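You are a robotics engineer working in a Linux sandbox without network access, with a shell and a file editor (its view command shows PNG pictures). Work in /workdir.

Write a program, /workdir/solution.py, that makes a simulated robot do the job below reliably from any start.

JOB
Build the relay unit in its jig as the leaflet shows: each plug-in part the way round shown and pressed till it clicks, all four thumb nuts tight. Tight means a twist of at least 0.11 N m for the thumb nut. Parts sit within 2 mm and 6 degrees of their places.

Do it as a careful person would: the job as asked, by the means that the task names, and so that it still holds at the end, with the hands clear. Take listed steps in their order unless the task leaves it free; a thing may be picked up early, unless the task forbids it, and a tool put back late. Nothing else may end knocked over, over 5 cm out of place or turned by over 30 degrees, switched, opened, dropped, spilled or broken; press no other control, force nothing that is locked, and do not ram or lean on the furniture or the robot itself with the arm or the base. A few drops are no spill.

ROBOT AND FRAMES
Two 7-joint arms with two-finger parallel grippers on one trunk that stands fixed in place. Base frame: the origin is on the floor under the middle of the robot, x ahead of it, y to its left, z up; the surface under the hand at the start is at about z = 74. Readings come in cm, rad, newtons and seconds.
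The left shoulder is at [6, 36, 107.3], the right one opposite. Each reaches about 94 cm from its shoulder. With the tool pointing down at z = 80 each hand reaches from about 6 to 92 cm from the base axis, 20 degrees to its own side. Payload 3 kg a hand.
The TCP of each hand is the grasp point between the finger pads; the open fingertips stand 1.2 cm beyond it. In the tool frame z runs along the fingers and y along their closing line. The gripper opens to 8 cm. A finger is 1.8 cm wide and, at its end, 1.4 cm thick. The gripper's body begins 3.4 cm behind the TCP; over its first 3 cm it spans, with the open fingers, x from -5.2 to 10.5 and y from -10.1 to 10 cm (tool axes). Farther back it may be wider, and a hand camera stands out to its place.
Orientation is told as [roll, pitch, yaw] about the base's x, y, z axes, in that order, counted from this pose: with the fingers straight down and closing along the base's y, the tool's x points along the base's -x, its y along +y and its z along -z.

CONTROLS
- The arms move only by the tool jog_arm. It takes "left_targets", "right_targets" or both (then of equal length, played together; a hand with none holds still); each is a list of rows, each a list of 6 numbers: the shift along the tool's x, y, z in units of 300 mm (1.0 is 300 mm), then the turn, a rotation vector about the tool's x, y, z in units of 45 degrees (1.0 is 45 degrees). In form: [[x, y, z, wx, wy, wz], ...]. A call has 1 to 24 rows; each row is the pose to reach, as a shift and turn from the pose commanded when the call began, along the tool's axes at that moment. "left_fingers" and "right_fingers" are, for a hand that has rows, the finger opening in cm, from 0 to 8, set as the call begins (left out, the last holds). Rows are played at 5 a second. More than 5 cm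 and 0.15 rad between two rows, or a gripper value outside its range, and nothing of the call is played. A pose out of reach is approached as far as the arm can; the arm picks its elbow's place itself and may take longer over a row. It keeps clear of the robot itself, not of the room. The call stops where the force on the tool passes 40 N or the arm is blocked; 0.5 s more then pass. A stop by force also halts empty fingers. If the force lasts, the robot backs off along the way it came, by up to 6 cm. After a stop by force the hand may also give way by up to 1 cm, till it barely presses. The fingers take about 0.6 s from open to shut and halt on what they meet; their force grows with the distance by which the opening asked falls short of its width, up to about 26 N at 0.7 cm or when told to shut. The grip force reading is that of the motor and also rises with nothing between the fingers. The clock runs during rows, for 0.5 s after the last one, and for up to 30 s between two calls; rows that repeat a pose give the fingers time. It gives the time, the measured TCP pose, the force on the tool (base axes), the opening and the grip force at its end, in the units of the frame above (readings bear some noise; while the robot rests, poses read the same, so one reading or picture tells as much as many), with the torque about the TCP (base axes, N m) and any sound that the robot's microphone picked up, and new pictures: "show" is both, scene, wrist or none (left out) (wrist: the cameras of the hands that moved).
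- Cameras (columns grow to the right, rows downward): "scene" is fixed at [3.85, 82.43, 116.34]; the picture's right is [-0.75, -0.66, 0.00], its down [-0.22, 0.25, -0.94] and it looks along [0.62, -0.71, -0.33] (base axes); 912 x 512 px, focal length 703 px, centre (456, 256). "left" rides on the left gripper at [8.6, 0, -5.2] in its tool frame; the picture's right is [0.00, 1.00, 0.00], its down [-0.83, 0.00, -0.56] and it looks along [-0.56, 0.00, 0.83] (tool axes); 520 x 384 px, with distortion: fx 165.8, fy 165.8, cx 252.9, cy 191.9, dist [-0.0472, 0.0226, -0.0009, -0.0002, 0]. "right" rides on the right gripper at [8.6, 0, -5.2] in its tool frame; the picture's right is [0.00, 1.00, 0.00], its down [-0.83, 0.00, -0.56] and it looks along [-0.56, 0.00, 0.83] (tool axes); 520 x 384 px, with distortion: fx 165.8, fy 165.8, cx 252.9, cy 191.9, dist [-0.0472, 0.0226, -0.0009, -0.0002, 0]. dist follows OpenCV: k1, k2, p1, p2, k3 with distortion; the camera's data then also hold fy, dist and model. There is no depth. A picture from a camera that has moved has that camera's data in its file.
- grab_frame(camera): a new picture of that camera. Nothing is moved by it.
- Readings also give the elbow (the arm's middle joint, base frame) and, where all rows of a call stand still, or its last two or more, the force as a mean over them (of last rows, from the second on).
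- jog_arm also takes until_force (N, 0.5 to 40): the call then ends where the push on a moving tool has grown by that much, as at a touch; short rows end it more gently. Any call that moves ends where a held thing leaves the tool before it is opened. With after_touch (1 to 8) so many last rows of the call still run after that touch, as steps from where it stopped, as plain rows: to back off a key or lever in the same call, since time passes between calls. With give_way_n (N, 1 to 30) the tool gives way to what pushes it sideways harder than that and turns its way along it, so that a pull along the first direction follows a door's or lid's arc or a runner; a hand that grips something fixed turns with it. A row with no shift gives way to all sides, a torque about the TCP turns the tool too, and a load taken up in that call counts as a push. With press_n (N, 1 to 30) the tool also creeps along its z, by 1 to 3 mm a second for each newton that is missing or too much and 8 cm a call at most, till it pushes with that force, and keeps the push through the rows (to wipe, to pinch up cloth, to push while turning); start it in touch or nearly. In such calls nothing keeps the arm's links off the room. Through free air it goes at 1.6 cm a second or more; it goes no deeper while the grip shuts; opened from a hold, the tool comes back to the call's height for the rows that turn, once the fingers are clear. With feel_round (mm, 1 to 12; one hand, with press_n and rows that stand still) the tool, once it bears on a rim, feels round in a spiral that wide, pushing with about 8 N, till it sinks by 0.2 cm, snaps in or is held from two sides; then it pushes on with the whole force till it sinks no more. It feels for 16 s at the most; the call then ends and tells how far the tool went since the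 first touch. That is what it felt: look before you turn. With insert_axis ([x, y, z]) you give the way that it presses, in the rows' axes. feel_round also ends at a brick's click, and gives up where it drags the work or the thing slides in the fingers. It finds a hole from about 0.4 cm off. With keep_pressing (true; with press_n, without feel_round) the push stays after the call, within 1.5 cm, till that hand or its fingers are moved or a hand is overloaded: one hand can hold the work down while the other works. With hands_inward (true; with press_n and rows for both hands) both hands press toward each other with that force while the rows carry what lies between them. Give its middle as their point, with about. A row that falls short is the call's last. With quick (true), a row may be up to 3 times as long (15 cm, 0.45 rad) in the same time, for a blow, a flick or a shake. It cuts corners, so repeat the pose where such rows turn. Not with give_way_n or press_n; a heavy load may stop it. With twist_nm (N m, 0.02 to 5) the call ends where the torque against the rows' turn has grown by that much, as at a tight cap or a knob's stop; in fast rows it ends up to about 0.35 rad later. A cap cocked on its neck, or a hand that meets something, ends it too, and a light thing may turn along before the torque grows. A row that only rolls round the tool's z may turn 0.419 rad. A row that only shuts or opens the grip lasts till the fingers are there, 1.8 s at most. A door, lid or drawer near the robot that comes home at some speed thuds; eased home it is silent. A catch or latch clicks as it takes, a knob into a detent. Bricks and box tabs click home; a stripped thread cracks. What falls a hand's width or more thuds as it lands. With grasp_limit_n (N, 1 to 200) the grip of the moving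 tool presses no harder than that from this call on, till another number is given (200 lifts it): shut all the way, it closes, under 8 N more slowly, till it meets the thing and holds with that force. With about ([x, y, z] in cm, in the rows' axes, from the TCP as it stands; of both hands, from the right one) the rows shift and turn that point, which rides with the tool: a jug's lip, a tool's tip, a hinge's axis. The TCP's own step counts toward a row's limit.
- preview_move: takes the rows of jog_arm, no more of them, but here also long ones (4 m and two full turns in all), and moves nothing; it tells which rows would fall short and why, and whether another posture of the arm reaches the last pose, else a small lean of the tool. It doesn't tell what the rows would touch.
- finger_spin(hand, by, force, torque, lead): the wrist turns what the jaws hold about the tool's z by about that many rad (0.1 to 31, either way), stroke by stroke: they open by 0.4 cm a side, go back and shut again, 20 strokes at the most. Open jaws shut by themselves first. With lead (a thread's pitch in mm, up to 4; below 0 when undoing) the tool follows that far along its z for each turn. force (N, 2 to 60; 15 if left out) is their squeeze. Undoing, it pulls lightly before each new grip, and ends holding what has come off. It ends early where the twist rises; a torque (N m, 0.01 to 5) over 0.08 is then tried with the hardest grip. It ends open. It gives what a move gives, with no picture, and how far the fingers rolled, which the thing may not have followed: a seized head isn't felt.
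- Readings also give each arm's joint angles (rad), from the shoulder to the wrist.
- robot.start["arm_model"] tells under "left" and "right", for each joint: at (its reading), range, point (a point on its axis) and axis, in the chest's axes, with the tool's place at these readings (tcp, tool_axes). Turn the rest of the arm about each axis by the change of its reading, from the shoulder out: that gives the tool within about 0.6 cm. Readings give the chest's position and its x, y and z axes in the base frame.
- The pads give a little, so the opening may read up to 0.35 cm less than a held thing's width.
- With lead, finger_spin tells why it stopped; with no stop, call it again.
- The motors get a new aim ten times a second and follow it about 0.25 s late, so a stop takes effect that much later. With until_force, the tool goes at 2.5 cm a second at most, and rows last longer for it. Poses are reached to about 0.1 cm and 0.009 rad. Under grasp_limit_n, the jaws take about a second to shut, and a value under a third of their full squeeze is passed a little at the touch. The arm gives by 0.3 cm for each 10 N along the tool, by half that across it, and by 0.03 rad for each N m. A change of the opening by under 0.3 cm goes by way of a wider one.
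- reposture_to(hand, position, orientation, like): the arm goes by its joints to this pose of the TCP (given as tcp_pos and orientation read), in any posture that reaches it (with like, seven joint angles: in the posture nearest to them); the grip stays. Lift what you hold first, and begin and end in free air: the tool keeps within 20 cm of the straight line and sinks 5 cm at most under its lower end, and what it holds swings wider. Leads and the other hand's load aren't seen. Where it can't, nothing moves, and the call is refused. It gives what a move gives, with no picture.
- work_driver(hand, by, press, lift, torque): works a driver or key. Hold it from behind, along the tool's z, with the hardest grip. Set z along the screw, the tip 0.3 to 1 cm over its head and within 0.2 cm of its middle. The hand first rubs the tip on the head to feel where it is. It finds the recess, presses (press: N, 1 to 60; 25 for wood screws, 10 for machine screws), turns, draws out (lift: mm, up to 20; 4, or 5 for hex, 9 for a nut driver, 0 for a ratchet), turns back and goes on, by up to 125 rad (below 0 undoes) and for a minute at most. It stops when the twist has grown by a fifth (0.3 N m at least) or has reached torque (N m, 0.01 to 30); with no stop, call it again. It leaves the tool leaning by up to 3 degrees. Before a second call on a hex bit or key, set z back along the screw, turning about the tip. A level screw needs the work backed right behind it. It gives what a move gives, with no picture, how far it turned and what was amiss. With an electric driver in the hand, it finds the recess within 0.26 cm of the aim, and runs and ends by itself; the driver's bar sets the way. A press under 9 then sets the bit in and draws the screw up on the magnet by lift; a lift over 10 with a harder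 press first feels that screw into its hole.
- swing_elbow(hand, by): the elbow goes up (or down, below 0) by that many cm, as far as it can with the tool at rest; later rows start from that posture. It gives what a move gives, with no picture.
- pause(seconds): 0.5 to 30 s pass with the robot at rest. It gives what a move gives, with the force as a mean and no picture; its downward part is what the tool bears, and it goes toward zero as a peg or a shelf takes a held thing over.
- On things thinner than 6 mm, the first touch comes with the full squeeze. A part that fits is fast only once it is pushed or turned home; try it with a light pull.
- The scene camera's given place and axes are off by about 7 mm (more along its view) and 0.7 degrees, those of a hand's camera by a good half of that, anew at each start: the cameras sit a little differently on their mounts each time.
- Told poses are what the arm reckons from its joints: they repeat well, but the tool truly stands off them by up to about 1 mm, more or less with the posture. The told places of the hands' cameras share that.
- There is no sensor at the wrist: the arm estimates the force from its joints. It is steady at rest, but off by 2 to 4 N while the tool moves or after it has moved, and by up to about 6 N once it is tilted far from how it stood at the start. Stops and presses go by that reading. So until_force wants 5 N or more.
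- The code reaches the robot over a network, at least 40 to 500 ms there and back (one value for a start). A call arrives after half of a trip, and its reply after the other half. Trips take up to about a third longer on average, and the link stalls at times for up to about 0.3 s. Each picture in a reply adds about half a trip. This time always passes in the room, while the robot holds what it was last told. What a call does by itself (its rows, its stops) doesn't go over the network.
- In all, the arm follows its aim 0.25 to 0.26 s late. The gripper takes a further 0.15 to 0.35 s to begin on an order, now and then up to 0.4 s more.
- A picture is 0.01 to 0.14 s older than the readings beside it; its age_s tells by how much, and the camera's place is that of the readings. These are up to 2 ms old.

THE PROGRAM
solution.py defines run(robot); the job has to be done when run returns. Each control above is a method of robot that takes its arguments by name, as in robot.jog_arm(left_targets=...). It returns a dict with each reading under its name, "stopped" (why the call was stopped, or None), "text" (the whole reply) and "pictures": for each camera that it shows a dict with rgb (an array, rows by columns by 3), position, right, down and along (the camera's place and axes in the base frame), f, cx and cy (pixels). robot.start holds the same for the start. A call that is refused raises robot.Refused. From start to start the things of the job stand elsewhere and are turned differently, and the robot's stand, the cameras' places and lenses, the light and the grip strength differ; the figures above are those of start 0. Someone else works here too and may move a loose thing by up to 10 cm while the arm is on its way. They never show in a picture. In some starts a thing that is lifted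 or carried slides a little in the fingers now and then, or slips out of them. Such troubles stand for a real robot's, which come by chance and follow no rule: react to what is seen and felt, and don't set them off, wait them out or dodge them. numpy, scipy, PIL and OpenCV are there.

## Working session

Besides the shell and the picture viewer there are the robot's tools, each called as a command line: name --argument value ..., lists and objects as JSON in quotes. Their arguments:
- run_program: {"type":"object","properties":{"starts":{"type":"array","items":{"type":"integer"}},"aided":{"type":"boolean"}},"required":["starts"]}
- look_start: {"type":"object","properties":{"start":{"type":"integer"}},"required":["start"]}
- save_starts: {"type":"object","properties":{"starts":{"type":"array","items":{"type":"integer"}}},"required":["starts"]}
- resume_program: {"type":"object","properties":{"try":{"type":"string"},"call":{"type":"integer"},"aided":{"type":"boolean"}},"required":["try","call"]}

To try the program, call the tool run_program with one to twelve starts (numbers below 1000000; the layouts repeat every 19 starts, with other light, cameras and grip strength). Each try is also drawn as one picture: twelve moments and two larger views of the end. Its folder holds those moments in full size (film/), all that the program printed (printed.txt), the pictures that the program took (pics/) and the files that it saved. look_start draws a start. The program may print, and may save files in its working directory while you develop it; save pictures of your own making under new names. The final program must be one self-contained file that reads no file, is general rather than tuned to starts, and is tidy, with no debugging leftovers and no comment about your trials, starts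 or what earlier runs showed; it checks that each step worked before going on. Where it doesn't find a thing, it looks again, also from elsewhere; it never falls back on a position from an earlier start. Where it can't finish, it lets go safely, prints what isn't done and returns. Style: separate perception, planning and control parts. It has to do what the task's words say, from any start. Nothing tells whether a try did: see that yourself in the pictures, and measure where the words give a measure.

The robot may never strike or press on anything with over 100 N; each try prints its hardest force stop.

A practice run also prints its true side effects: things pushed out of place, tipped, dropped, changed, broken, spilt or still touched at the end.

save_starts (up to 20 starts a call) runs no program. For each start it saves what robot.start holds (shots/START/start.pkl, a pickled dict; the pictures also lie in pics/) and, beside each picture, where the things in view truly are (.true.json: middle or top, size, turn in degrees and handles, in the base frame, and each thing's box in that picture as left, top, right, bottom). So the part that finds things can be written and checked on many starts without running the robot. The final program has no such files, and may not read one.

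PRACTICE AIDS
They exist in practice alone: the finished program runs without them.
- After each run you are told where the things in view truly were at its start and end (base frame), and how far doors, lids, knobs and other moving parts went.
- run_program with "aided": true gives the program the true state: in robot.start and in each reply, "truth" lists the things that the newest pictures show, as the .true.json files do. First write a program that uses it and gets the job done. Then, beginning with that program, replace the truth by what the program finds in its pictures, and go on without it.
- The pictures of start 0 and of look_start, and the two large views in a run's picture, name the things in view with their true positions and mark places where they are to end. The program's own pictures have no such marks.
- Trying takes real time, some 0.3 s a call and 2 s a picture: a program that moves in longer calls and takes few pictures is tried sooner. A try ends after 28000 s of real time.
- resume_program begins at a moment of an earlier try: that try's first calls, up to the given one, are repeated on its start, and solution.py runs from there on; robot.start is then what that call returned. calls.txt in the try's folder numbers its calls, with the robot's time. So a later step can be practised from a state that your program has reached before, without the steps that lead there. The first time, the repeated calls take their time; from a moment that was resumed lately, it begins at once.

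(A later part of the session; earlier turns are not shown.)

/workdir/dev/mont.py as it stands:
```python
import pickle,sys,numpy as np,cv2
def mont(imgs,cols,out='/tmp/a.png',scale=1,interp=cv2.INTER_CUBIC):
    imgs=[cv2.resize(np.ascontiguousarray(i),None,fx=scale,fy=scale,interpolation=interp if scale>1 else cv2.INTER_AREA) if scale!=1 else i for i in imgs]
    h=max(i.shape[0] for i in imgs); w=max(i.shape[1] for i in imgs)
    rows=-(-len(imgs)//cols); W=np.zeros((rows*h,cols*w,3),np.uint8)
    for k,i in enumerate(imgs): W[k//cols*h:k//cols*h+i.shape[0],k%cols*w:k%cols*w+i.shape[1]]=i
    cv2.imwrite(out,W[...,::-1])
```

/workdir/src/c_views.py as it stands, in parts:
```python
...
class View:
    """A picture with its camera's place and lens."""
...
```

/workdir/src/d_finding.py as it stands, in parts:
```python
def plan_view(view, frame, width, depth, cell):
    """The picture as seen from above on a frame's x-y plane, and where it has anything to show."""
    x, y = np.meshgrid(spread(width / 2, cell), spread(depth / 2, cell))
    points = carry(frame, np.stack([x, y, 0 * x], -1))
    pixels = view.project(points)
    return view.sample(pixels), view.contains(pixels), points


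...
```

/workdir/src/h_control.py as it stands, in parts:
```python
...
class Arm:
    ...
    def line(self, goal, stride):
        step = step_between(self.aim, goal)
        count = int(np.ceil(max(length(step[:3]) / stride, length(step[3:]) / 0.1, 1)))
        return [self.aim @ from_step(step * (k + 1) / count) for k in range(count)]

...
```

View /tmp/a.png

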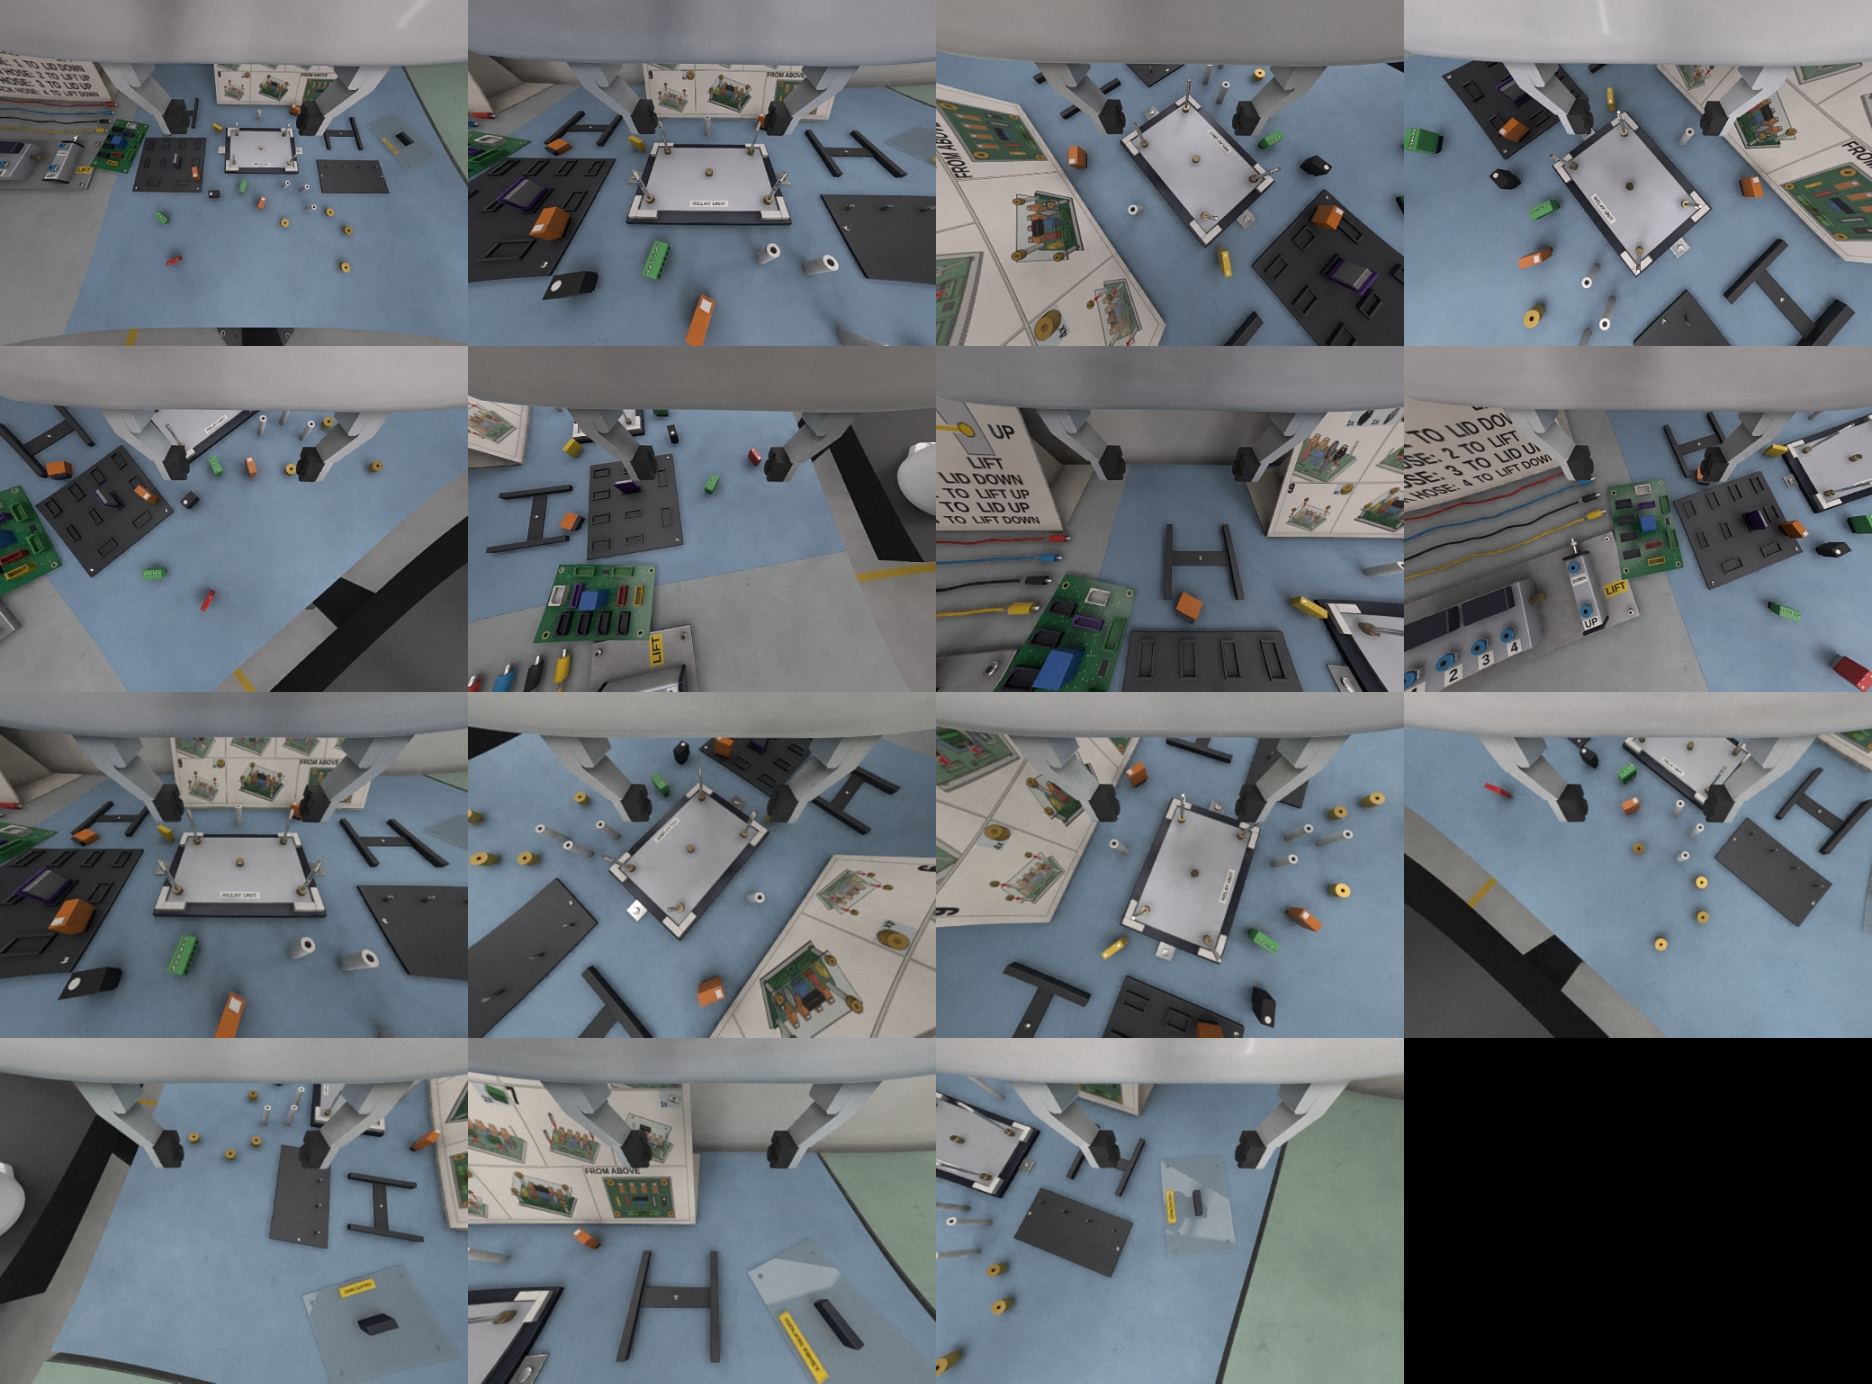

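run_program --starts '[1,3,4,5,6,8,9,11,12,13,15,17]' --aided true

```text
start 1: the program ran to its end; ended at 87 s after 35 calls; force stops 0; side effects: none; picture: runs/011_start1/film.png
truly, at the start (base frame, cm): main board middle [73.8, 15.0, 76.5], turned -90.0 degrees; long spacer middle [74.0, 0.9, 76.0], turned -76.0 degrees; long spacer middle [56.1, 2.4, 76.0], turned 71.0 degrees; long spacer middle [33.7, -25.4, 76.0], turned -97.0 degrees; long spacer middle [70.9, -19.2, 76.0], turned -19.0 degrees; guard cover middle [68.0, -41.4, 76.0], turned 90.0 degrees; plug-in relay middle [40.3, -8.8, 75.5], turned 138.0 degrees; plug-in relay middle [49.2, -5.2, 75.5], turned -10.0 degrees; plug-in relay middle [36.4, 22.4, 75.5], turned 52.0 degrees; plug-in relay middle [72.5, -8.6, 75.5], turned -124.0 degrees; red fuse middle [32.6, 17.3, 75.3], turned 150.0 degrees; yellow fuse middle [70.3, 26.9, 75.3], turned -80.0 degrees; logic card middle [55.8, 12.6, 76.2], turned -90.0 degrees; power converter middle [89.4, 6.9, 75.3], turned -38.0 degrees; terminal plug middle [40.6, 18.3, 75.2], turned 82.0 degrees; terminal plug middle [63.2, 30.6, 75.2], turned -13.0 degrees
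truly, at the end (base frame, cm): main board middle [73.8, 15.0, 76.5], turned -90.0 degrees; long spacer middle [74.0, 0.9, 76.0], turned -76.0 degrees; long spacer middle [56.1, 2.4, 76.0], turned 71.0 degrees; long spacer middle [33.7, -25.4, 76.0], turned -97.0 degrees; long spacer middle [70.9, -19.2, 76.0], turned -19.0 degrees; guard cover middle [68.0, -41.4, 76.0], turned 90.0 degrees; plug-in relay middle [40.3, -8.8, 75.5], turned 138.0 degrees; plug-in relay middle [49.2, -5.2, 75.5], turned -10.0 degrees; plug-in relay middle [36.4, 22.4, 75.5], turned 52.0 degrees; plug-in relay middle [72.5, -8.6, 75.5], turned -124.0 degrees; red fuse middle [32.6, 17.3, 75.3], turned 150.0 degrees; yellow fuse middle [70.3, 26.9, 75.3], turned -80.0 degrees; logic card middle [55.8, 12.6, 76.2], turned -90.0 degrees; terminal plug middle [40.6, 18.3, 75.2], turned 82.0 degrees; terminal plug middle [63.2, 30.6, 75.2], turned -13.0 degrees; thumb nut middle [68.1, -25.8, 74.6], turned -55.0 degrees

start 3: the program ran to its end; ended at 84 s after 35 calls; force stops 0; side effects: none; picture: runs/011_start3/film.png
truly, at the start (base frame, cm): main board middle [70.6, 34.3, 76.2], turned -17.0 degrees; long spacer middle [69.0, 13.7, 76.0], turned 155.0 degrees; long spacer middle [49.0, -24.9, 76.5], turned 22.0 degrees; long spacer middle [51.5, -21.6, 76.5], turned -21.0 degrees; long spacer middle [45.9, -15.5, 76.0], turned 169.0 degrees; guard cover middle [65.6, -37.1, 75.7], turned 66.0 degrees; plug-in relay middle [45.9, 10.5, 75.5], turned -78.0 degrees; plug-in relay middle [34.5, 27.1, 75.5], turned 78.0 degrees; plug-in relay middle [91.9, 20.7, 75.5], turned -33.0 degrees; plug-in relay middle [56.0, -14.5, 75.5], turned -85.0 degrees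; red fuse middle [56.8, 20.4, 75.8], turned 86.0 degrees; yellow fuse middle [50.0, 0.4, 75.3], turned 47.0 degrees; logic card middle [55.8, 22.6, 76.2], turned -90.0 degrees; power converter middle [74.1, 7.6, 75.3], turned 56.0 degrees; terminal plug middle [38.1, 10.1, 75.2], turned 133.0 degrees; terminal plug middle [42.4, -0.6, 75.2], turned -89.0 degrees
truly, at the end (base frame, cm): main board middle [70.6, 34.3, 76.2], turned -17.0 degrees; long spacer middle [69.0, 13.7, 76.0], turned 155.0 degrees; long spacer middle [49.0, -24.9, 76.5], turned 22.0 degrees; long spacer middle [51.5, -21.6, 76.5], turned -21.0 degrees; long spacer middle [45.9, -15.5, 76.0], turned 169.0 degrees; guard cover middle [65.6, -37.1, 75.7], turned 66.0 degrees; plug-in relay middle [45.9, 10.5, 75.5], turned -78.0 degrees; plug-in relay middle [34.5, 27.1, 75.5], turned 78.0 degrees; plug-in relay middle [91.9, 20.7, 75.5], turned -33.0 degrees; plug-in relay middle [56.0, -14.5, 75.5], turned -85.0 degrees; red fuse middle [56.8, 20.4, 75.8], turned 86.0 degrees; yellow fuse middle [50.0, 0.4, 75.3], turned 47.0 degrees; logic card middle [55.8, 22.6, 76.2], turned -90.0 degrees; power converter middle [74.1, 7.6, 75.3], turned 56.0 degrees; terminal plug middle [38.1, 10.1, 75.2], turned 133.0 degrees; terminal plug middle [42.4, -0.6, 75.2], turned -89.0 degrees

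start 4: the program ran to its end; ended at 88 s after 35 calls; force stops 0; side effects: none; picture: runs/011_start4/film.png
truly, at the start (base frame, cm): main board middle [83.6, 34.4, 76.2], turned -84.0 degrees; long spacer middle [71.0, 13.6, 76.0], turned -97.0 degrees; long spacer middle [79.5, -17.8, 76.0], turned 140.0 degrees; long spacer middle [51.0, -0.9, 76.0], turned 166.0 degrees; long spacer middle [43.0, -30.9, 76.0], turned 174.0 degrees; guard cover middle [70.4, -39.4, 75.6], turned -106.0 degrees; plug-in relay middle [50.5, 5.5, 75.5], turned -41.0 degrees; plug-in relay middle [70.5, 39.5, 75.5], turned 51.0 degrees; plug-in relay middle [87.3, 20.6, 75.5], turned 34.0 degrees; plug-in relay middle [76.2, 8.7, 75.5], turned 36.0 degrees; red fuse middle [56.6, 11.8, 75.3], turned -169.0 degrees; yellow fuse middle [77.0, -2.8, 75.3], turned -133.0 degrees; logic card middle [60.8, 22.6, 76.2], turned -90.0 degrees; power converter middle [45.8, 7.6, 75.3], turned -114.0 degrees; terminal plug middle [70.9, 21.4, 74.7], turned 96.0 degrees; terminal plug middle [51.8, 30.8, 75.6], turned -179.0 degrees
truly, at the end (base frame, cm): main board middle [83.6, 34.4, 76.2], turned -84.0 degrees; long spacer middle [71.0, 13.6, 76.0], turned -97.0 degrees; long spacer middle [79.5, -17.8, 76.0], turned 140.0 degrees; long spacer middle [51.0, -0.9, 76.0], turned 166.0 degrees; long spacer middle [43.0, -30.9, 76.0], turned 174.0 degrees; guard cover middle [70.4, -39.4, 75.6], turned -106.0 degrees; plug-in relay middle [50.5, 5.5, 75.5], turned -41.0 degrees; plug-in relay middle [70.5, 39.5, 75.5], turned 51.0 degrees; plug-in relay middle [87.3, 20.6, 75.5], turned 34.0 degrees; plug-in relay middle [76.2, 8.7, 75.5], turned 36.0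 degrees; red fuse middle [56.6, 11.8, 75.3], turned -169.0 degrees; yellow fuse middle [77.0, -2.8, 75.3], turned -133.0 degrees; logic card middle [60.8, 22.6, 76.2], turned -90.0 degrees; power converter middle [45.8, 7.6, 75.3], turned -114.0 degrees; terminal plug middle [70.9, 21.4, 74.7], turned 96.0 degrees; terminal plug middle [51.8, 30.8, 75.6], turned -179.0 degrees

start 5: the program ran to its end; ended at 89 s after 35 calls; force stops 0; side effects: none; picture: runs/011_start5/film.png
truly, at the start (base frame, cm): main board middle [55.3, 37.4, 76.0], turned -17.0 degrees; long spacer middle [49.9, -10.0, 76.0], turned 28.0 degrees; long spacer middle [55.4, -18.5, 76.0], turned -168.0 degrees; long spacer middle [41.6, -25.0, 76.0], turned -24.0 degrees; long spacer middle [72.7, -12.8, 76.0], turned 124.0 degrees; guard cover middle [66.3, -32.8, 76.0], turned -90.0 degrees; plug-in relay middle [70.4, 6.1, 75.5], turned 91.0 degrees; plug-in relay middle [46.7, 9.0, 75.5], turned 78.0 degrees; plug-in relay middle [71.6, 10.6, 75.5], turned -106.0 degrees; plug-in relay middle [82.8, 17.1, 75.5], turned -93.0 degrees; red fuse middle [45.3, -4.2, 75.3], turned 19.0 degrees; yellow fuse middle [46.8, 3.2, 75.3], turned -6.0 degrees; logic card middle [55.8, 17.6, 76.2], turned -90.0 degrees; power converter middle [36.7, 4.5, 75.3], turned 119.0 degrees; terminal plug middle [82.2, 23.8, 75.2], turned -11.0 degrees; terminal plug middle [72.1, -2.3, 75.2], turned 170.0 degrees
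truly, at the end (base frame, cm): main board middle [55.3, 37.4, 76.0], turned -17.0 degrees; long spacer middle [49.9, -10.0, 76.0], turned 28.0 degrees; long spacer middle [55.4, -18.5, 76.0], turned -168.0 degrees; long spacer middle [41.6, -25.0, 76.0], turned -24.0 degrees; long spacer middle [72.7, -12.8, 76.0], turned 124.0 degrees; guard cover middle [66.3, -32.8, 76.0], turned -90.0 degrees; plug-in relay middle [70.4, 6.1, 75.5], turned 91.0 degrees; plug-in relay middle [46.7, 9.0, 75.5], turned 78.0 degrees; plug-in relay middle [71.6, 10.6, 75.5], turned -106.0 degrees; plug-in relay middle [82.8, 17.1, 75.5], turned -93.0 degrees; red fuse middle [45.3, -4.2, 75.3], turned 19.0 degrees; yellow fuse middle [46.8, 3.2, 75.3], turned -6.0 degrees; logic card middle [55.8, 17.6, 76.2], turned -90.0 degrees; power converter middle [36.7, 4.5, 75.3], turned 119.0 degrees; terminal plug middle [82.2, 23.8, 75.2], turned -11.0 degrees; terminal plug middle [72.1, -2.3, 75.2], turned 170.0 degrees

start 6: the program ran to its end; ended at 82 s after 35 calls; force stops 0; side effects: none; picture: runs/011_start6/film.png
truly, at the start (base frame, cm): main board middle [79.7, 28.2, 76.4], turned 168.0 degrees; long spacer middle [54.8, -25.6, 76.5], turned -161.0 degrees; long spacer middle [73.8, -41.6, 76.0], turned 128.0 degrees; long spacer middle [73.0, 1.1, 76.0], turned 48.0 degrees; long spacer middle [50.6, -23.2, 76.5], turned -127.0 degrees; guard cover middle [67.1, -26.8, 76.0], turned -96.0 degrees; plug-in relay middle [45.5, 7.7, 75.5], turned -114.0 degrees; plug-in relay middle [72.8, 7.7, 75.5], turned -152.0 degrees; plug-in relay middle [55.9, 36.7, 74.6], turned 71.0 degrees; plug-in relay middle [64.8, 41.0, 75.5], turned 172.0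 degrees; red fuse middle [40.5, 31.7, 75.3], turned 103.0 degrees; yellow fuse middle [30.5, 11.7, 75.3], turned 29.0 degrees; logic card middle [55.8, 22.6, 76.2], turned -90.0 degrees; power converter middle [33.3, 5.0, 75.3], turned 15.0 degrees; terminal plug middle [59.9, 19.6, 75.7], turned 14.0 degrees; terminal plug middle [39.3, -11.9, 75.2], turned -30.0 degrees
truly, at the end (base frame, cm): main board middle [79.7, 28.2, 76.4], turned 168.0 degrees; long spacer middle [54.8, -25.6, 76.5], turned -161.0 degrees; long spacer middle [73.8, -41.6, 76.0], turned 128.0 degrees; long spacer middle [73.0, 1.1, 76.0], turned 48.0 degrees; long spacer middle [50.6, -23.2, 76.5], turned -127.0 degrees; guard cover middle [67.1, -26.8, 76.0], turned -96.0 degrees; plug-in relay middle [45.5, 7.7, 75.5], turned -114.0 degrees; plug-in relay middle [72.8, 7.7, 75.5], turned -152.0 degrees; plug-in relay middle [55.9, 36.7, 74.6], turned 71.0 degrees; plug-in relay middle [64.8, 41.0, 75.5], turned 172.0 degrees; red fuse middle [40.5, 31.7, 75.3], turned 103.0 degrees; yellow fuse middle [30.5, 11.7, 75.3], turned 29.0 degrees; logic card middle [55.8, 22.6, 76.2], turned -90.0 degrees; power converter middle [33.3, 5.0, 75.3], turned 15.0 degrees; terminal plug middle [59.9, 19.6, 75.7], turned 14.0 degrees; terminal plug middle [39.3, -11.9, 75.2], turned -30.0 degrees

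start 8: the program ran to its end; ended at 97 s after 35 calls; force stops 0; side effects: none; picture: runs/011_start8/film.png
truly, at the start (base frame, cm): main board middle [92.9, 23.0, 75.5], turned 89.0 degrees; long spacer middle [79.1, 9.7, 76.0], turned 89.0 degrees; long spacer middle [78.3, -8.4, 76.0], turned -38.0 degrees; long spacer middle [71.4, -19.5, 76.0], turned 90.0 degrees; long spacer middle [51.6, -5.6, 76.0], turned -63.0 degrees; guard cover middle [61.0, -42.1, 75.3], turned 174.0 degrees; plug-in relay middle [54.5, 10.6, 75.5], turned 40.0 degrees; plug-in relay middle [78.0, 6.1, 75.5], turned 166.0 degrees; plug-in relay middle [70.5, 24.7, 75.8], turned 79.0 degrees; plug-in relay middle [51.5, 34.0, 75.0], turned 0.0 degrees; red fuse middle [73.0, 12.1, 75.3], turned 69.0 degrees; yellow fuse middle [44.5, 22.3, 75.3], turned -108.0 degrees; logic card middle [60.8, 22.6, 76.2], turned -90.0 degrees; power converter middle [53.9, 3.7, 75.3], turned 89.0 degrees; terminal plug middle [79.4, 16.0, 75.2], turned -149.0 degrees; terminal plug middle [44.3, 29.1, 75.2], turned 56.0 degrees
truly, at the end (base frame, cm): main board middle [92.9, 23.0, 75.5], turned 89.0 degrees; long spacer middle [79.1, 9.7, 76.0], turned 89.0 degrees; long spacer middle [78.3, -8.4, 76.0], turned -38.0 degrees; long spacer middle [71.4, -19.5, 76.0], turned 90.0 degrees; long spacer middle [51.6, -5.6, 76.0], turned -63.0 degrees; guard cover middle [61.0, -42.1, 75.3], turned 174.0 degrees; plug-in relay middle [54.5, 10.6, 75.5], turned 40.0 degrees; plug-in relay middle [78.0, 6.1, 75.5], turned 166.0 degrees; plug-in relay middle [70.5, 24.7, 75.8], turned 79.0 degrees; plug-in relay middle [51.5, 34.0, 75.0], turned 0.0 degrees; red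 fuse middle [73.0, 12.1, 75.3], turned 69.0 degrees; yellow fuse middle [44.5, 22.3, 75.3], turned -108.0 degrees; logic card middle [60.8, 22.6, 76.2], turned -90.0 degrees; power converter middle [53.9, 3.7, 75.3], turned 89.0 degrees; terminal plug middle [79.4, 16.0, 75.2], turned -149.0 degrees; terminal plug middle [44.3, 29.1, 75.2], turned 56.0 degrees

start 9: the program ran to its end; ended at 85 s after 35 calls; force stops 0; side effects: none; picture: runs/011_start9/film.png
truly, at the start (base frame, cm): main board middle [73.8, 20.0, 76.5], turned -90.0 degrees; long spacer middle [43.0, 5.0, 76.0], turned -60.0 degrees; long spacer middle [47.4, -4.8, 76.0], turned -141.0 degrees; long spacer middle [47.6, -45.5, 76.0], turned -28.0 degrees; long spacer middle [50.9, -37.2, 76.5], turned -168.0 degrees; guard cover middle [66.8, -38.4, 75.9], turned -3.0 degrees; plug-in relay middle [45.6, 13.3, 74.6], turned -124.0 degrees; plug-in relay middle [69.6, 35.6, 75.5], turned 76.0 degrees; plug-in relay middle [87.4, 14.9, 75.5], turned 126.0 degrees; plug-in relay middle [64.1, 8.8, 75.5], turned -90.0 degrees; red fuse middle [32.7, 4.9, 75.3], turned -31.0 degrees; yellow fuse middle [65.9, 20.9, 74.4], turned -12.0 degrees; logic card middle [55.8, 17.6, 76.2], turned -90.0 degrees; power converter middle [64.4, -18.7, 75.3], turned -37.0 degrees; terminal plug middle [73.6, 2.0, 75.2], turned -146.0 degrees; terminal plug middle [61.8, 35.1, 75.2], turned 54.0 degrees
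truly, at the end (base frame, cm): main board middle [73.8, 20.0, 76.5], turned -90.0 degrees; long spacer middle [43.0, 5.0, 76.0], turned -60.0 degrees; long spacer middle [47.4, -4.8, 76.0], turned -141.0 degrees; long spacer middle [47.6, -45.5, 76.0], turned -28.0 degrees; long spacer middle [50.9, -37.2, 76.5], turned -168.0 degrees; guard cover middle [66.8, -38.4, 75.9], turned -3.0 degrees; plug-in relay middle [45.6, 13.3, 74.6], turned -124.0 degrees; plug-in relay middle [69.6, 35.6, 75.5], turned 76.0 degrees; plug-in relay middle [87.4, 14.9, 75.5], turned 126.0 degrees; plug-in relay middle [64.1, 8.8, 75.5], turned -90.0 degrees; red fuse middle [32.7, 4.9, 75.3], turned -31.0 degrees; yellow fuse middle [65.9, 20.9, 74.4], turned -12.0 degrees; logic card middle [55.8, 17.6, 76.2], turned -90.0 degrees; power converter middle [64.4, -18.7, 75.3], turned -37.0 degrees; terminal plug middle [73.6, 2.0, 75.2], turned -146.0 degrees; terminal plug middle [61.8, 35.1, 75.2], turned 54.0 degrees

start 11: the program ran to its end; ended at 87 s after 35 calls; force stops 0; side effects: none; picture: runs/011_start11/film.png
truly, at the start (base frame, cm): main board middle [69.4, 26.0, 76.5], turned 50.0 degrees; long spacer middle [62.8, -18.4, 74.7], turned -91.0 degrees; long spacer middle [44.0, -47.3, 76.0], turned 93.0 degrees; long spacer middle [45.2, -42.8, 76.0], turned 112.0 degrees; long spacer middle [66.6, -19.6, 76.0], turned -178.0 degrees; guard cover middle [66.8, -32.0, 76.0], turned -90.0 degrees; plug-in relay middle [53.8, 20.7, 76.0], turned 107.0 degrees; plug-in relay middle [69.7, -12.7, 75.5], turned -178.0 degrees; plug-in relay middle [47.3, 3.8, 75.5], turned 54.0 degrees; plug-in relay middle [48.5, -1.1, 75.5], turned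 -84.0 degrees; red fuse middle [73.2, -3.5, 75.3], turned -155.0 degrees; yellow fuse middle [43.2, 9.5, 75.3], turned -65.0 degrees; logic card middle [55.8, 17.6, 76.2], turned -90.0 degrees; power converter middle [72.4, 1.5, 75.3], turned 142.0 degrees; terminal plug middle [37.9, 6.6, 75.2], turned 56.0 degrees; terminal plug middle [46.3, -9.5, 75.2], turned -130.0 degrees
truly, at the end (base frame, cm): main board middle [69.4, 26.0, 76.5], turned 50.0 degrees; long spacer middle [62.8, -18.4, 74.7], turned -91.0 degrees; long spacer middle [44.0, -47.3, 76.0], turned 93.0 degrees; long spacer middle [45.2, -42.8, 76.0], turned 112.0 degrees; long spacer middle [66.6, -19.6, 76.0], turned -178.0 degrees; guard cover middle [66.8, -32.0, 76.0], turned -90.0 degrees; plug-in relay middle [53.8, 20.7, 76.0], turned 107.0 degrees; plug-in relay middle [69.7, -12.7, 75.5], turned -178.0 degrees; plug-in relay middle [47.3, 3.8, 75.5], turned 54.0 degrees; plug-in relay middle [48.5, -1.1, 75.5], turned -84.0 degrees; red fuse middle [73.2, -3.5, 75.3], turned -155.0 degrees; yellow fuse middle [43.2, 9.5, 75.3], turned -65.0 degrees; logic card middle [55.8, 17.6, 76.2], turned -90.0 degrees; power converter middle [72.4, 1.5, 75.3], turned 142.0 degrees; terminal plug middle [37.9, 6.6, 75.2], turned 56.0 degrees; terminal plug middle [46.3, -9.5, 75.2], turned -130.0 degrees

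start 12: the program ran to its end; ended at 83 s after 35 calls; force stops 0; side effects: none; picture: runs/011_start12/film.png
truly, at the start (base frame, cm): main board middle [85.5, 17.2, 76.1], turned 15.0 degrees; long spacer middle [61.8, -35.3, 76.0], turned -67.0 degrees; long spacer middle [44.7, -5.3, 76.0], turned -125.0 degrees; long spacer middle [71.7, -31.1, 76.0], turned -114.0 degrees; long spacer middle [47.7, -1.0, 76.0], turned 105.0 degrees; guard cover middle [36.4, -29.1, 75.0], turned -88.0 degrees; plug-in relay middle [52.8, 8.2, 75.5], turned 56.0 degrees; plug-in relay middle [40.3, 1.2, 75.5], turned 162.0 degrees; plug-in relay middle [77.1, 33.5, 75.5], turned -84.0 degrees; plug-in relay middle [72.6, 8.4, 75.5], turned -22.0 degrees; red fuse middle [42.8, 12.2, 75.3], turned 165.0 degrees; yellow fuse middle [51.3, -11.3, 75.3], turned -41.0 degrees; logic card middle [55.8, 17.6, 76.2], turned -90.0 degrees; power converter middle [47.3, 5.1, 75.3], turned -139.0 degrees; terminal plug middle [34.9, -1.5, 75.2], turned 76.0 degrees; terminal plug middle [60.6, 8.5, 74.7], turned -23.0 degrees
truly, at the end (base frame, cm): main board middle [85.5, 17.2, 76.1], turned 15.0 degrees; long spacer middle [61.8, -35.3, 76.0], turned -67.0 degrees; long spacer middle [44.7, -5.3, 76.0], turned -125.0 degrees; long spacer middle [71.7, -31.1, 76.0], turned -114.0 degrees; long spacer middle [47.7, -1.0, 76.0], turned 105.0 degrees; guard cover middle [36.4, -29.1, 75.0], turned -88.0 degrees; plug-in relay middle [52.8, 8.2, 75.5], turned 56.0 degrees; plug-in relay middle [40.3, 1.2, 75.5], turned 162.0 degrees; plug-in relay middle [77.1, 33.5, 75.5], turned -84.0 degrees; plug-in relay middle [72.6, 8.4, 75.5], turned -22.0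 degrees; red fuse middle [42.8, 12.2, 75.3], turned 165.0 degrees; yellow fuse middle [51.3, -11.3, 75.3], turned -41.0 degrees; logic card middle [55.8, 17.6, 76.2], turned -90.0 degrees; power converter middle [47.3, 5.1, 75.3], turned -139.0 degrees; terminal plug middle [34.9, -1.5, 75.2], turned 76.0 degrees; terminal plug middle [60.6, 8.5, 74.7], turned -23.0 degrees

start 13: the program ran to its end; ended at 96 s after 36 calls; force stops 0; side effects: none; picture: runs/011_start13/film.png
truly, at the start (base frame, cm): main board middle [90.0, 34.7, 76.2], turned 107.0 degrees; long spacer middle [59.0, 6.3, 76.0], turned 12.0 degrees; long spacer middle [58.5, -12.1, 76.0], turned 52.0 degrees; long spacer middle [84.2, -25.0, 76.0], turned -63.0 degrees; long spacer middle [65.6, -24.0, 76.5], turned 97.0 degrees; guard cover middle [75.4, -30.7, 76.0], turned 88.0 degrees; plug-in relay middle [63.5, 19.4, 76.0], turned -90.0 degrees; plug-in relay middle [76.8, 39.9, 75.5], turned 99.0 degrees; plug-in relay middle [69.3, 18.2, 76.0], turned -176.0 degrees; plug-in relay middle [80.9, -1.1, 75.5], turned 45.0 degrees; red fuse middle [55.7, 15.8, 74.4], turned 39.0 degrees; yellow fuse middle [51.3, 3.3, 75.3], turned -131.0 degrees; logic card middle [65.8, 22.6, 76.2], turned -90.0 degrees; power converter middle [72.3, 39.6, 75.3], turned 154.0 degrees; terminal plug middle [78.8, 15.8, 75.2], turned -86.0 degrees; terminal plug middle [53.0, 24.1, 75.2], turned -12.0 degrees
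truly, at the end (base frame, cm): main board middle [90.0, 34.7, 76.2], turned 107.0 degrees; long spacer middle [59.0, 6.3, 76.0], turned 12.0 degrees; long spacer middle [58.5, -12.1, 76.0], turned 52.0 degrees; long spacer middle [84.2, -25.0, 76.0], turned -63.0 degrees; long spacer middle [65.6, -24.0, 76.5], turned 97.0 degrees; guard cover middle [75.4, -30.7, 76.0], turned 88.0 degrees; plug-in relay middle [63.5, 19.4, 76.0], turned -90.0 degrees; plug-in relay middle [76.8, 39.9, 75.5], turned 99.0 degrees; plug-in relay middle [69.3, 18.2, 76.0], turned -176.0 degrees; plug-in relay middle [80.9, -1.1, 75.5], turned 45.0 degrees; red fuse middle [55.7, 15.8, 74.4], turned 39.0 degrees; yellow fuse middle [51.3, 3.3, 75.3], turned -131.0 degrees; logic card middle [65.8, 22.6, 76.2], turned -90.0 degrees; power converter middle [72.3, 39.6, 75.3], turned 154.0 degrees; terminal plug middle [78.8, 15.8, 75.2], turned -86.0 degrees; terminal plug middle [53.0, 24.1, 75.2], turned -12.0 degrees

start 15: the program ran to its end; ended at 83 s after 35 calls; force stops 0; side effects: none; picture: runs/011_start15/film.png
truly, at the start (base frame, cm): main board middle [80.4, 20.2, 76.4], turned -118.0 degrees; long spacer middle [41.4, -23.8, 76.0], turned -155.0 degrees; long spacer middle [70.9, -18.9, 76.0], turned -50.0 degrees; long spacer middle [33.7, -30.3, 76.0], turned -85.0 degrees; long spacer middle [45.2, -26.7, 76.0], turned -19.0 degrees; guard cover middle [65.8, -45.4, 75.6], turned -117.0 degrees; plug-in relay middle [58.1, 8.5, 74.6], turned 119.0 degrees; plug-in relay middle [64.5, 38.4, 75.5], turned -75.0 degrees; plug-in relay middle [75.8, 34.2, 75.5], turned 36.0 degrees; plug-in relay middle [33.0, 9.2, 75.5], turned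 -107.0 degrees; red fuse middle [73.2, -2.9, 75.3], turned 101.0 degrees; yellow fuse middle [47.0, -5.1, 75.3], turned 38.0 degrees; logic card middle [55.8, 17.6, 76.2], turned -90.0 degrees; power converter middle [50.2, 19.5, 75.8], turned -70.0 degrees; terminal plug middle [40.2, 1.3, 75.2], turned -119.0 degrees; terminal plug middle [38.8, -9.5, 75.2], turned 67.0 degrees
truly, at the end (base frame, cm): main board middle [80.4, 20.2, 76.4], turned -118.0 degrees; long spacer middle [41.4, -23.8, 76.0], turned -155.0 degrees; long spacer middle [70.9, -18.9, 76.0], turned -50.0 degrees; long spacer middle [33.7, -30.3, 76.0], turned -85.0 degrees; long spacer middle [45.2, -26.7, 76.0], turned -19.0 degrees; guard cover middle [65.8, -45.4, 75.6], turned -117.0 degrees; plug-in relay middle [58.1, 8.5, 74.6], turned 119.0 degrees; plug-in relay middle [64.5, 38.4, 75.5], turned -75.0 degrees; plug-in relay middle [75.8, 34.2, 75.5], turned 36.0 degrees; plug-in relay middle [33.0, 9.2, 75.5], turned -107.0 degrees; red fuse middle [73.2, -2.9, 75.3], turned 101.0 degrees; yellow fuse middle [47.0, -5.1, 75.3], turned 38.0 degrees; logic card middle [55.8, 17.6, 76.2], turned -90.0 degrees; power converter middle [50.2, 19.5, 75.8], turned -70.0 degrees; terminal plug middle [40.2, 1.3, 75.2], turned -119.0 degrees; terminal plug middle [38.8, -9.5, 75.2], turned 67.0 degrees

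start 17: the program ran to its end; ended at 90 s after 35 calls; force stops 0; side effects: none; picture: runs/011_start17/film.png
truly, at the start (base frame, cm): main board middle [73.8, 25.0, 76.5], turned -90.0 degrees; long spacer middle [48.8, 4.4, 76.0], turned -140.0 degrees; long spacer middle [36.4, -13.6, 76.0], turned -28.0 degrees; long spacer middle [50.7, -33.1, 76.5], turned -47.0 degrees; long spacer middle [61.0, -38.7, 76.0], turned 40.0 degrees; guard cover middle [67.3, -26.1, 76.0], turned -88.0 degrees; plug-in relay middle [84.6, 26.2, 75.5], turned -51.0 degrees; plug-in relay middle [72.8, 6.8, 75.5], turned 146.0 degrees; plug-in relay middle [55.2, 12.9, 75.5], turned -4.0 degrees; plug-in relay middle [44.2, 10.6, 75.5], turned -154.0 degrees; red fuse middle [62.5, 35.6, 75.6], turned -8.0 degrees; yellow fuse middle [41.1, 16.4, 75.3], turned 8.0 degrees; logic card middle [55.8, 22.6, 76.2], turned -90.0 degrees; power converter middle [52.1, 41.3, 75.3], turned 123.0 degrees; terminal plug middle [43.9, -1.6, 75.2], turned -124.0 degrees; terminal plug middle [49.6, -2.1, 75.2], turned 73.0 degrees
truly, at the end (base frame, cm): main board middle [73.8, 25.0, 76.5], turned -90.0 degrees; long spacer middle [48.8, 4.4, 76.0], turned -140.0 degrees; long spacer middle [36.4, -13.6, 76.0], turned -28.0 degrees; long spacer middle [50.7, -33.1, 76.5], turned -47.0 degrees; long spacer middle [61.0, -38.7, 76.0], turned 40.0 degrees; guard cover middle [67.3, -26.1, 76.0], turned -88.0 degrees; plug-in relay middle [84.6, 26.2, 75.5], turned -51.0 degrees; plug-in relay middle [72.8, 6.8, 75.5], turned 146.0 degrees; plug-in relay middle [55.2, 12.9, 75.5], turned -4.0 degrees; plug-in relay middle [44.2, 10.6, 75.5], turned -154.0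 degrees; red fuse middle [62.5, 35.6, 75.6], turned -8.0 degrees; yellow fuse middle [41.1, 16.4, 75.3], turned 8.0 degrees; logic card middle [55.8, 22.6, 76.2], turned -90.0 degrees; power converter middle [52.1, 41.3, 75.3], turned 123.0 degrees; terminal plug middle [43.9, -1.6, 75.2], turned -124.0 degrees; terminal plug middle [49.6, -2.1, 75.2], turned 73.0 degrees
```

```bash
cd /workdir && tail -qn1 runs/011_*/log.txt; cat >> dev/lib.py <<'EOF'
def survey(k):
    return pickle.load(open(sorted(glob.glob('/workdir/runs/01[0-2]_start%d/shots.pkl'%k))[-1],'rb'))
LAYOUTS=sorted(int(p.split('start')[1].split('/')[0]) for p in glob.glob('/workdir/runs/01[0-2]_start*/shots.pkl'))
EOF
cat > /tmp/t.py <<'EOF'
import sys; sys.path.insert(0,'/workdir/dev')
from lib import *
ims=[]
for k in (0,3,14,17,13,8):
    d=survey(k); s=d['shots'][0]; v=View(s,'left')
    im,ok,_=plan_view(v,d['bench'],160,100,.25); im=(im*ok[...,None]).astype(np.uint8)[::-1].copy()
    for x in (-41,57): cv2.line(im,(int((x+80)*4),0),(int((x+80)*4),400),(255,0,255))
    for y in (-41,38): cv2.line(im,(0,int((50-y)*4)),(640,int((50-y)*4)),(255,0,255))
    ims.append(im)
mont(ims,3)
EOF
python3 /tmp/t.py
```

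```text
66.78194785118103 Wed Dec 23 11:40:40 2026
112.23335027694702 Wed Dec 23 11:39:11 2026
108.19228267669678 Wed Dec 23 11:39:07 2026
68.07159543037415 Wed Dec 23 11:41:10 2026
69.03235030174255 Wed Dec 23 11:40:33 2026
109.51116490364075 Wed Dec 23 11:39:07 2026
52.44589352607727 Wed Dec 23 11:41:32 2026
114.9356439113617 Wed Dec 23 11:39:12 2026
65.10810852050781 Wed Dec 23 11:41:01 2026
65.44949269294739 Wed Dec 23 11:40:45 2026
69.38304305076599 Wed Dec 23 11:40:49 2026
52.99695110321045 Wed Dec 23 11:41:32 2026
```

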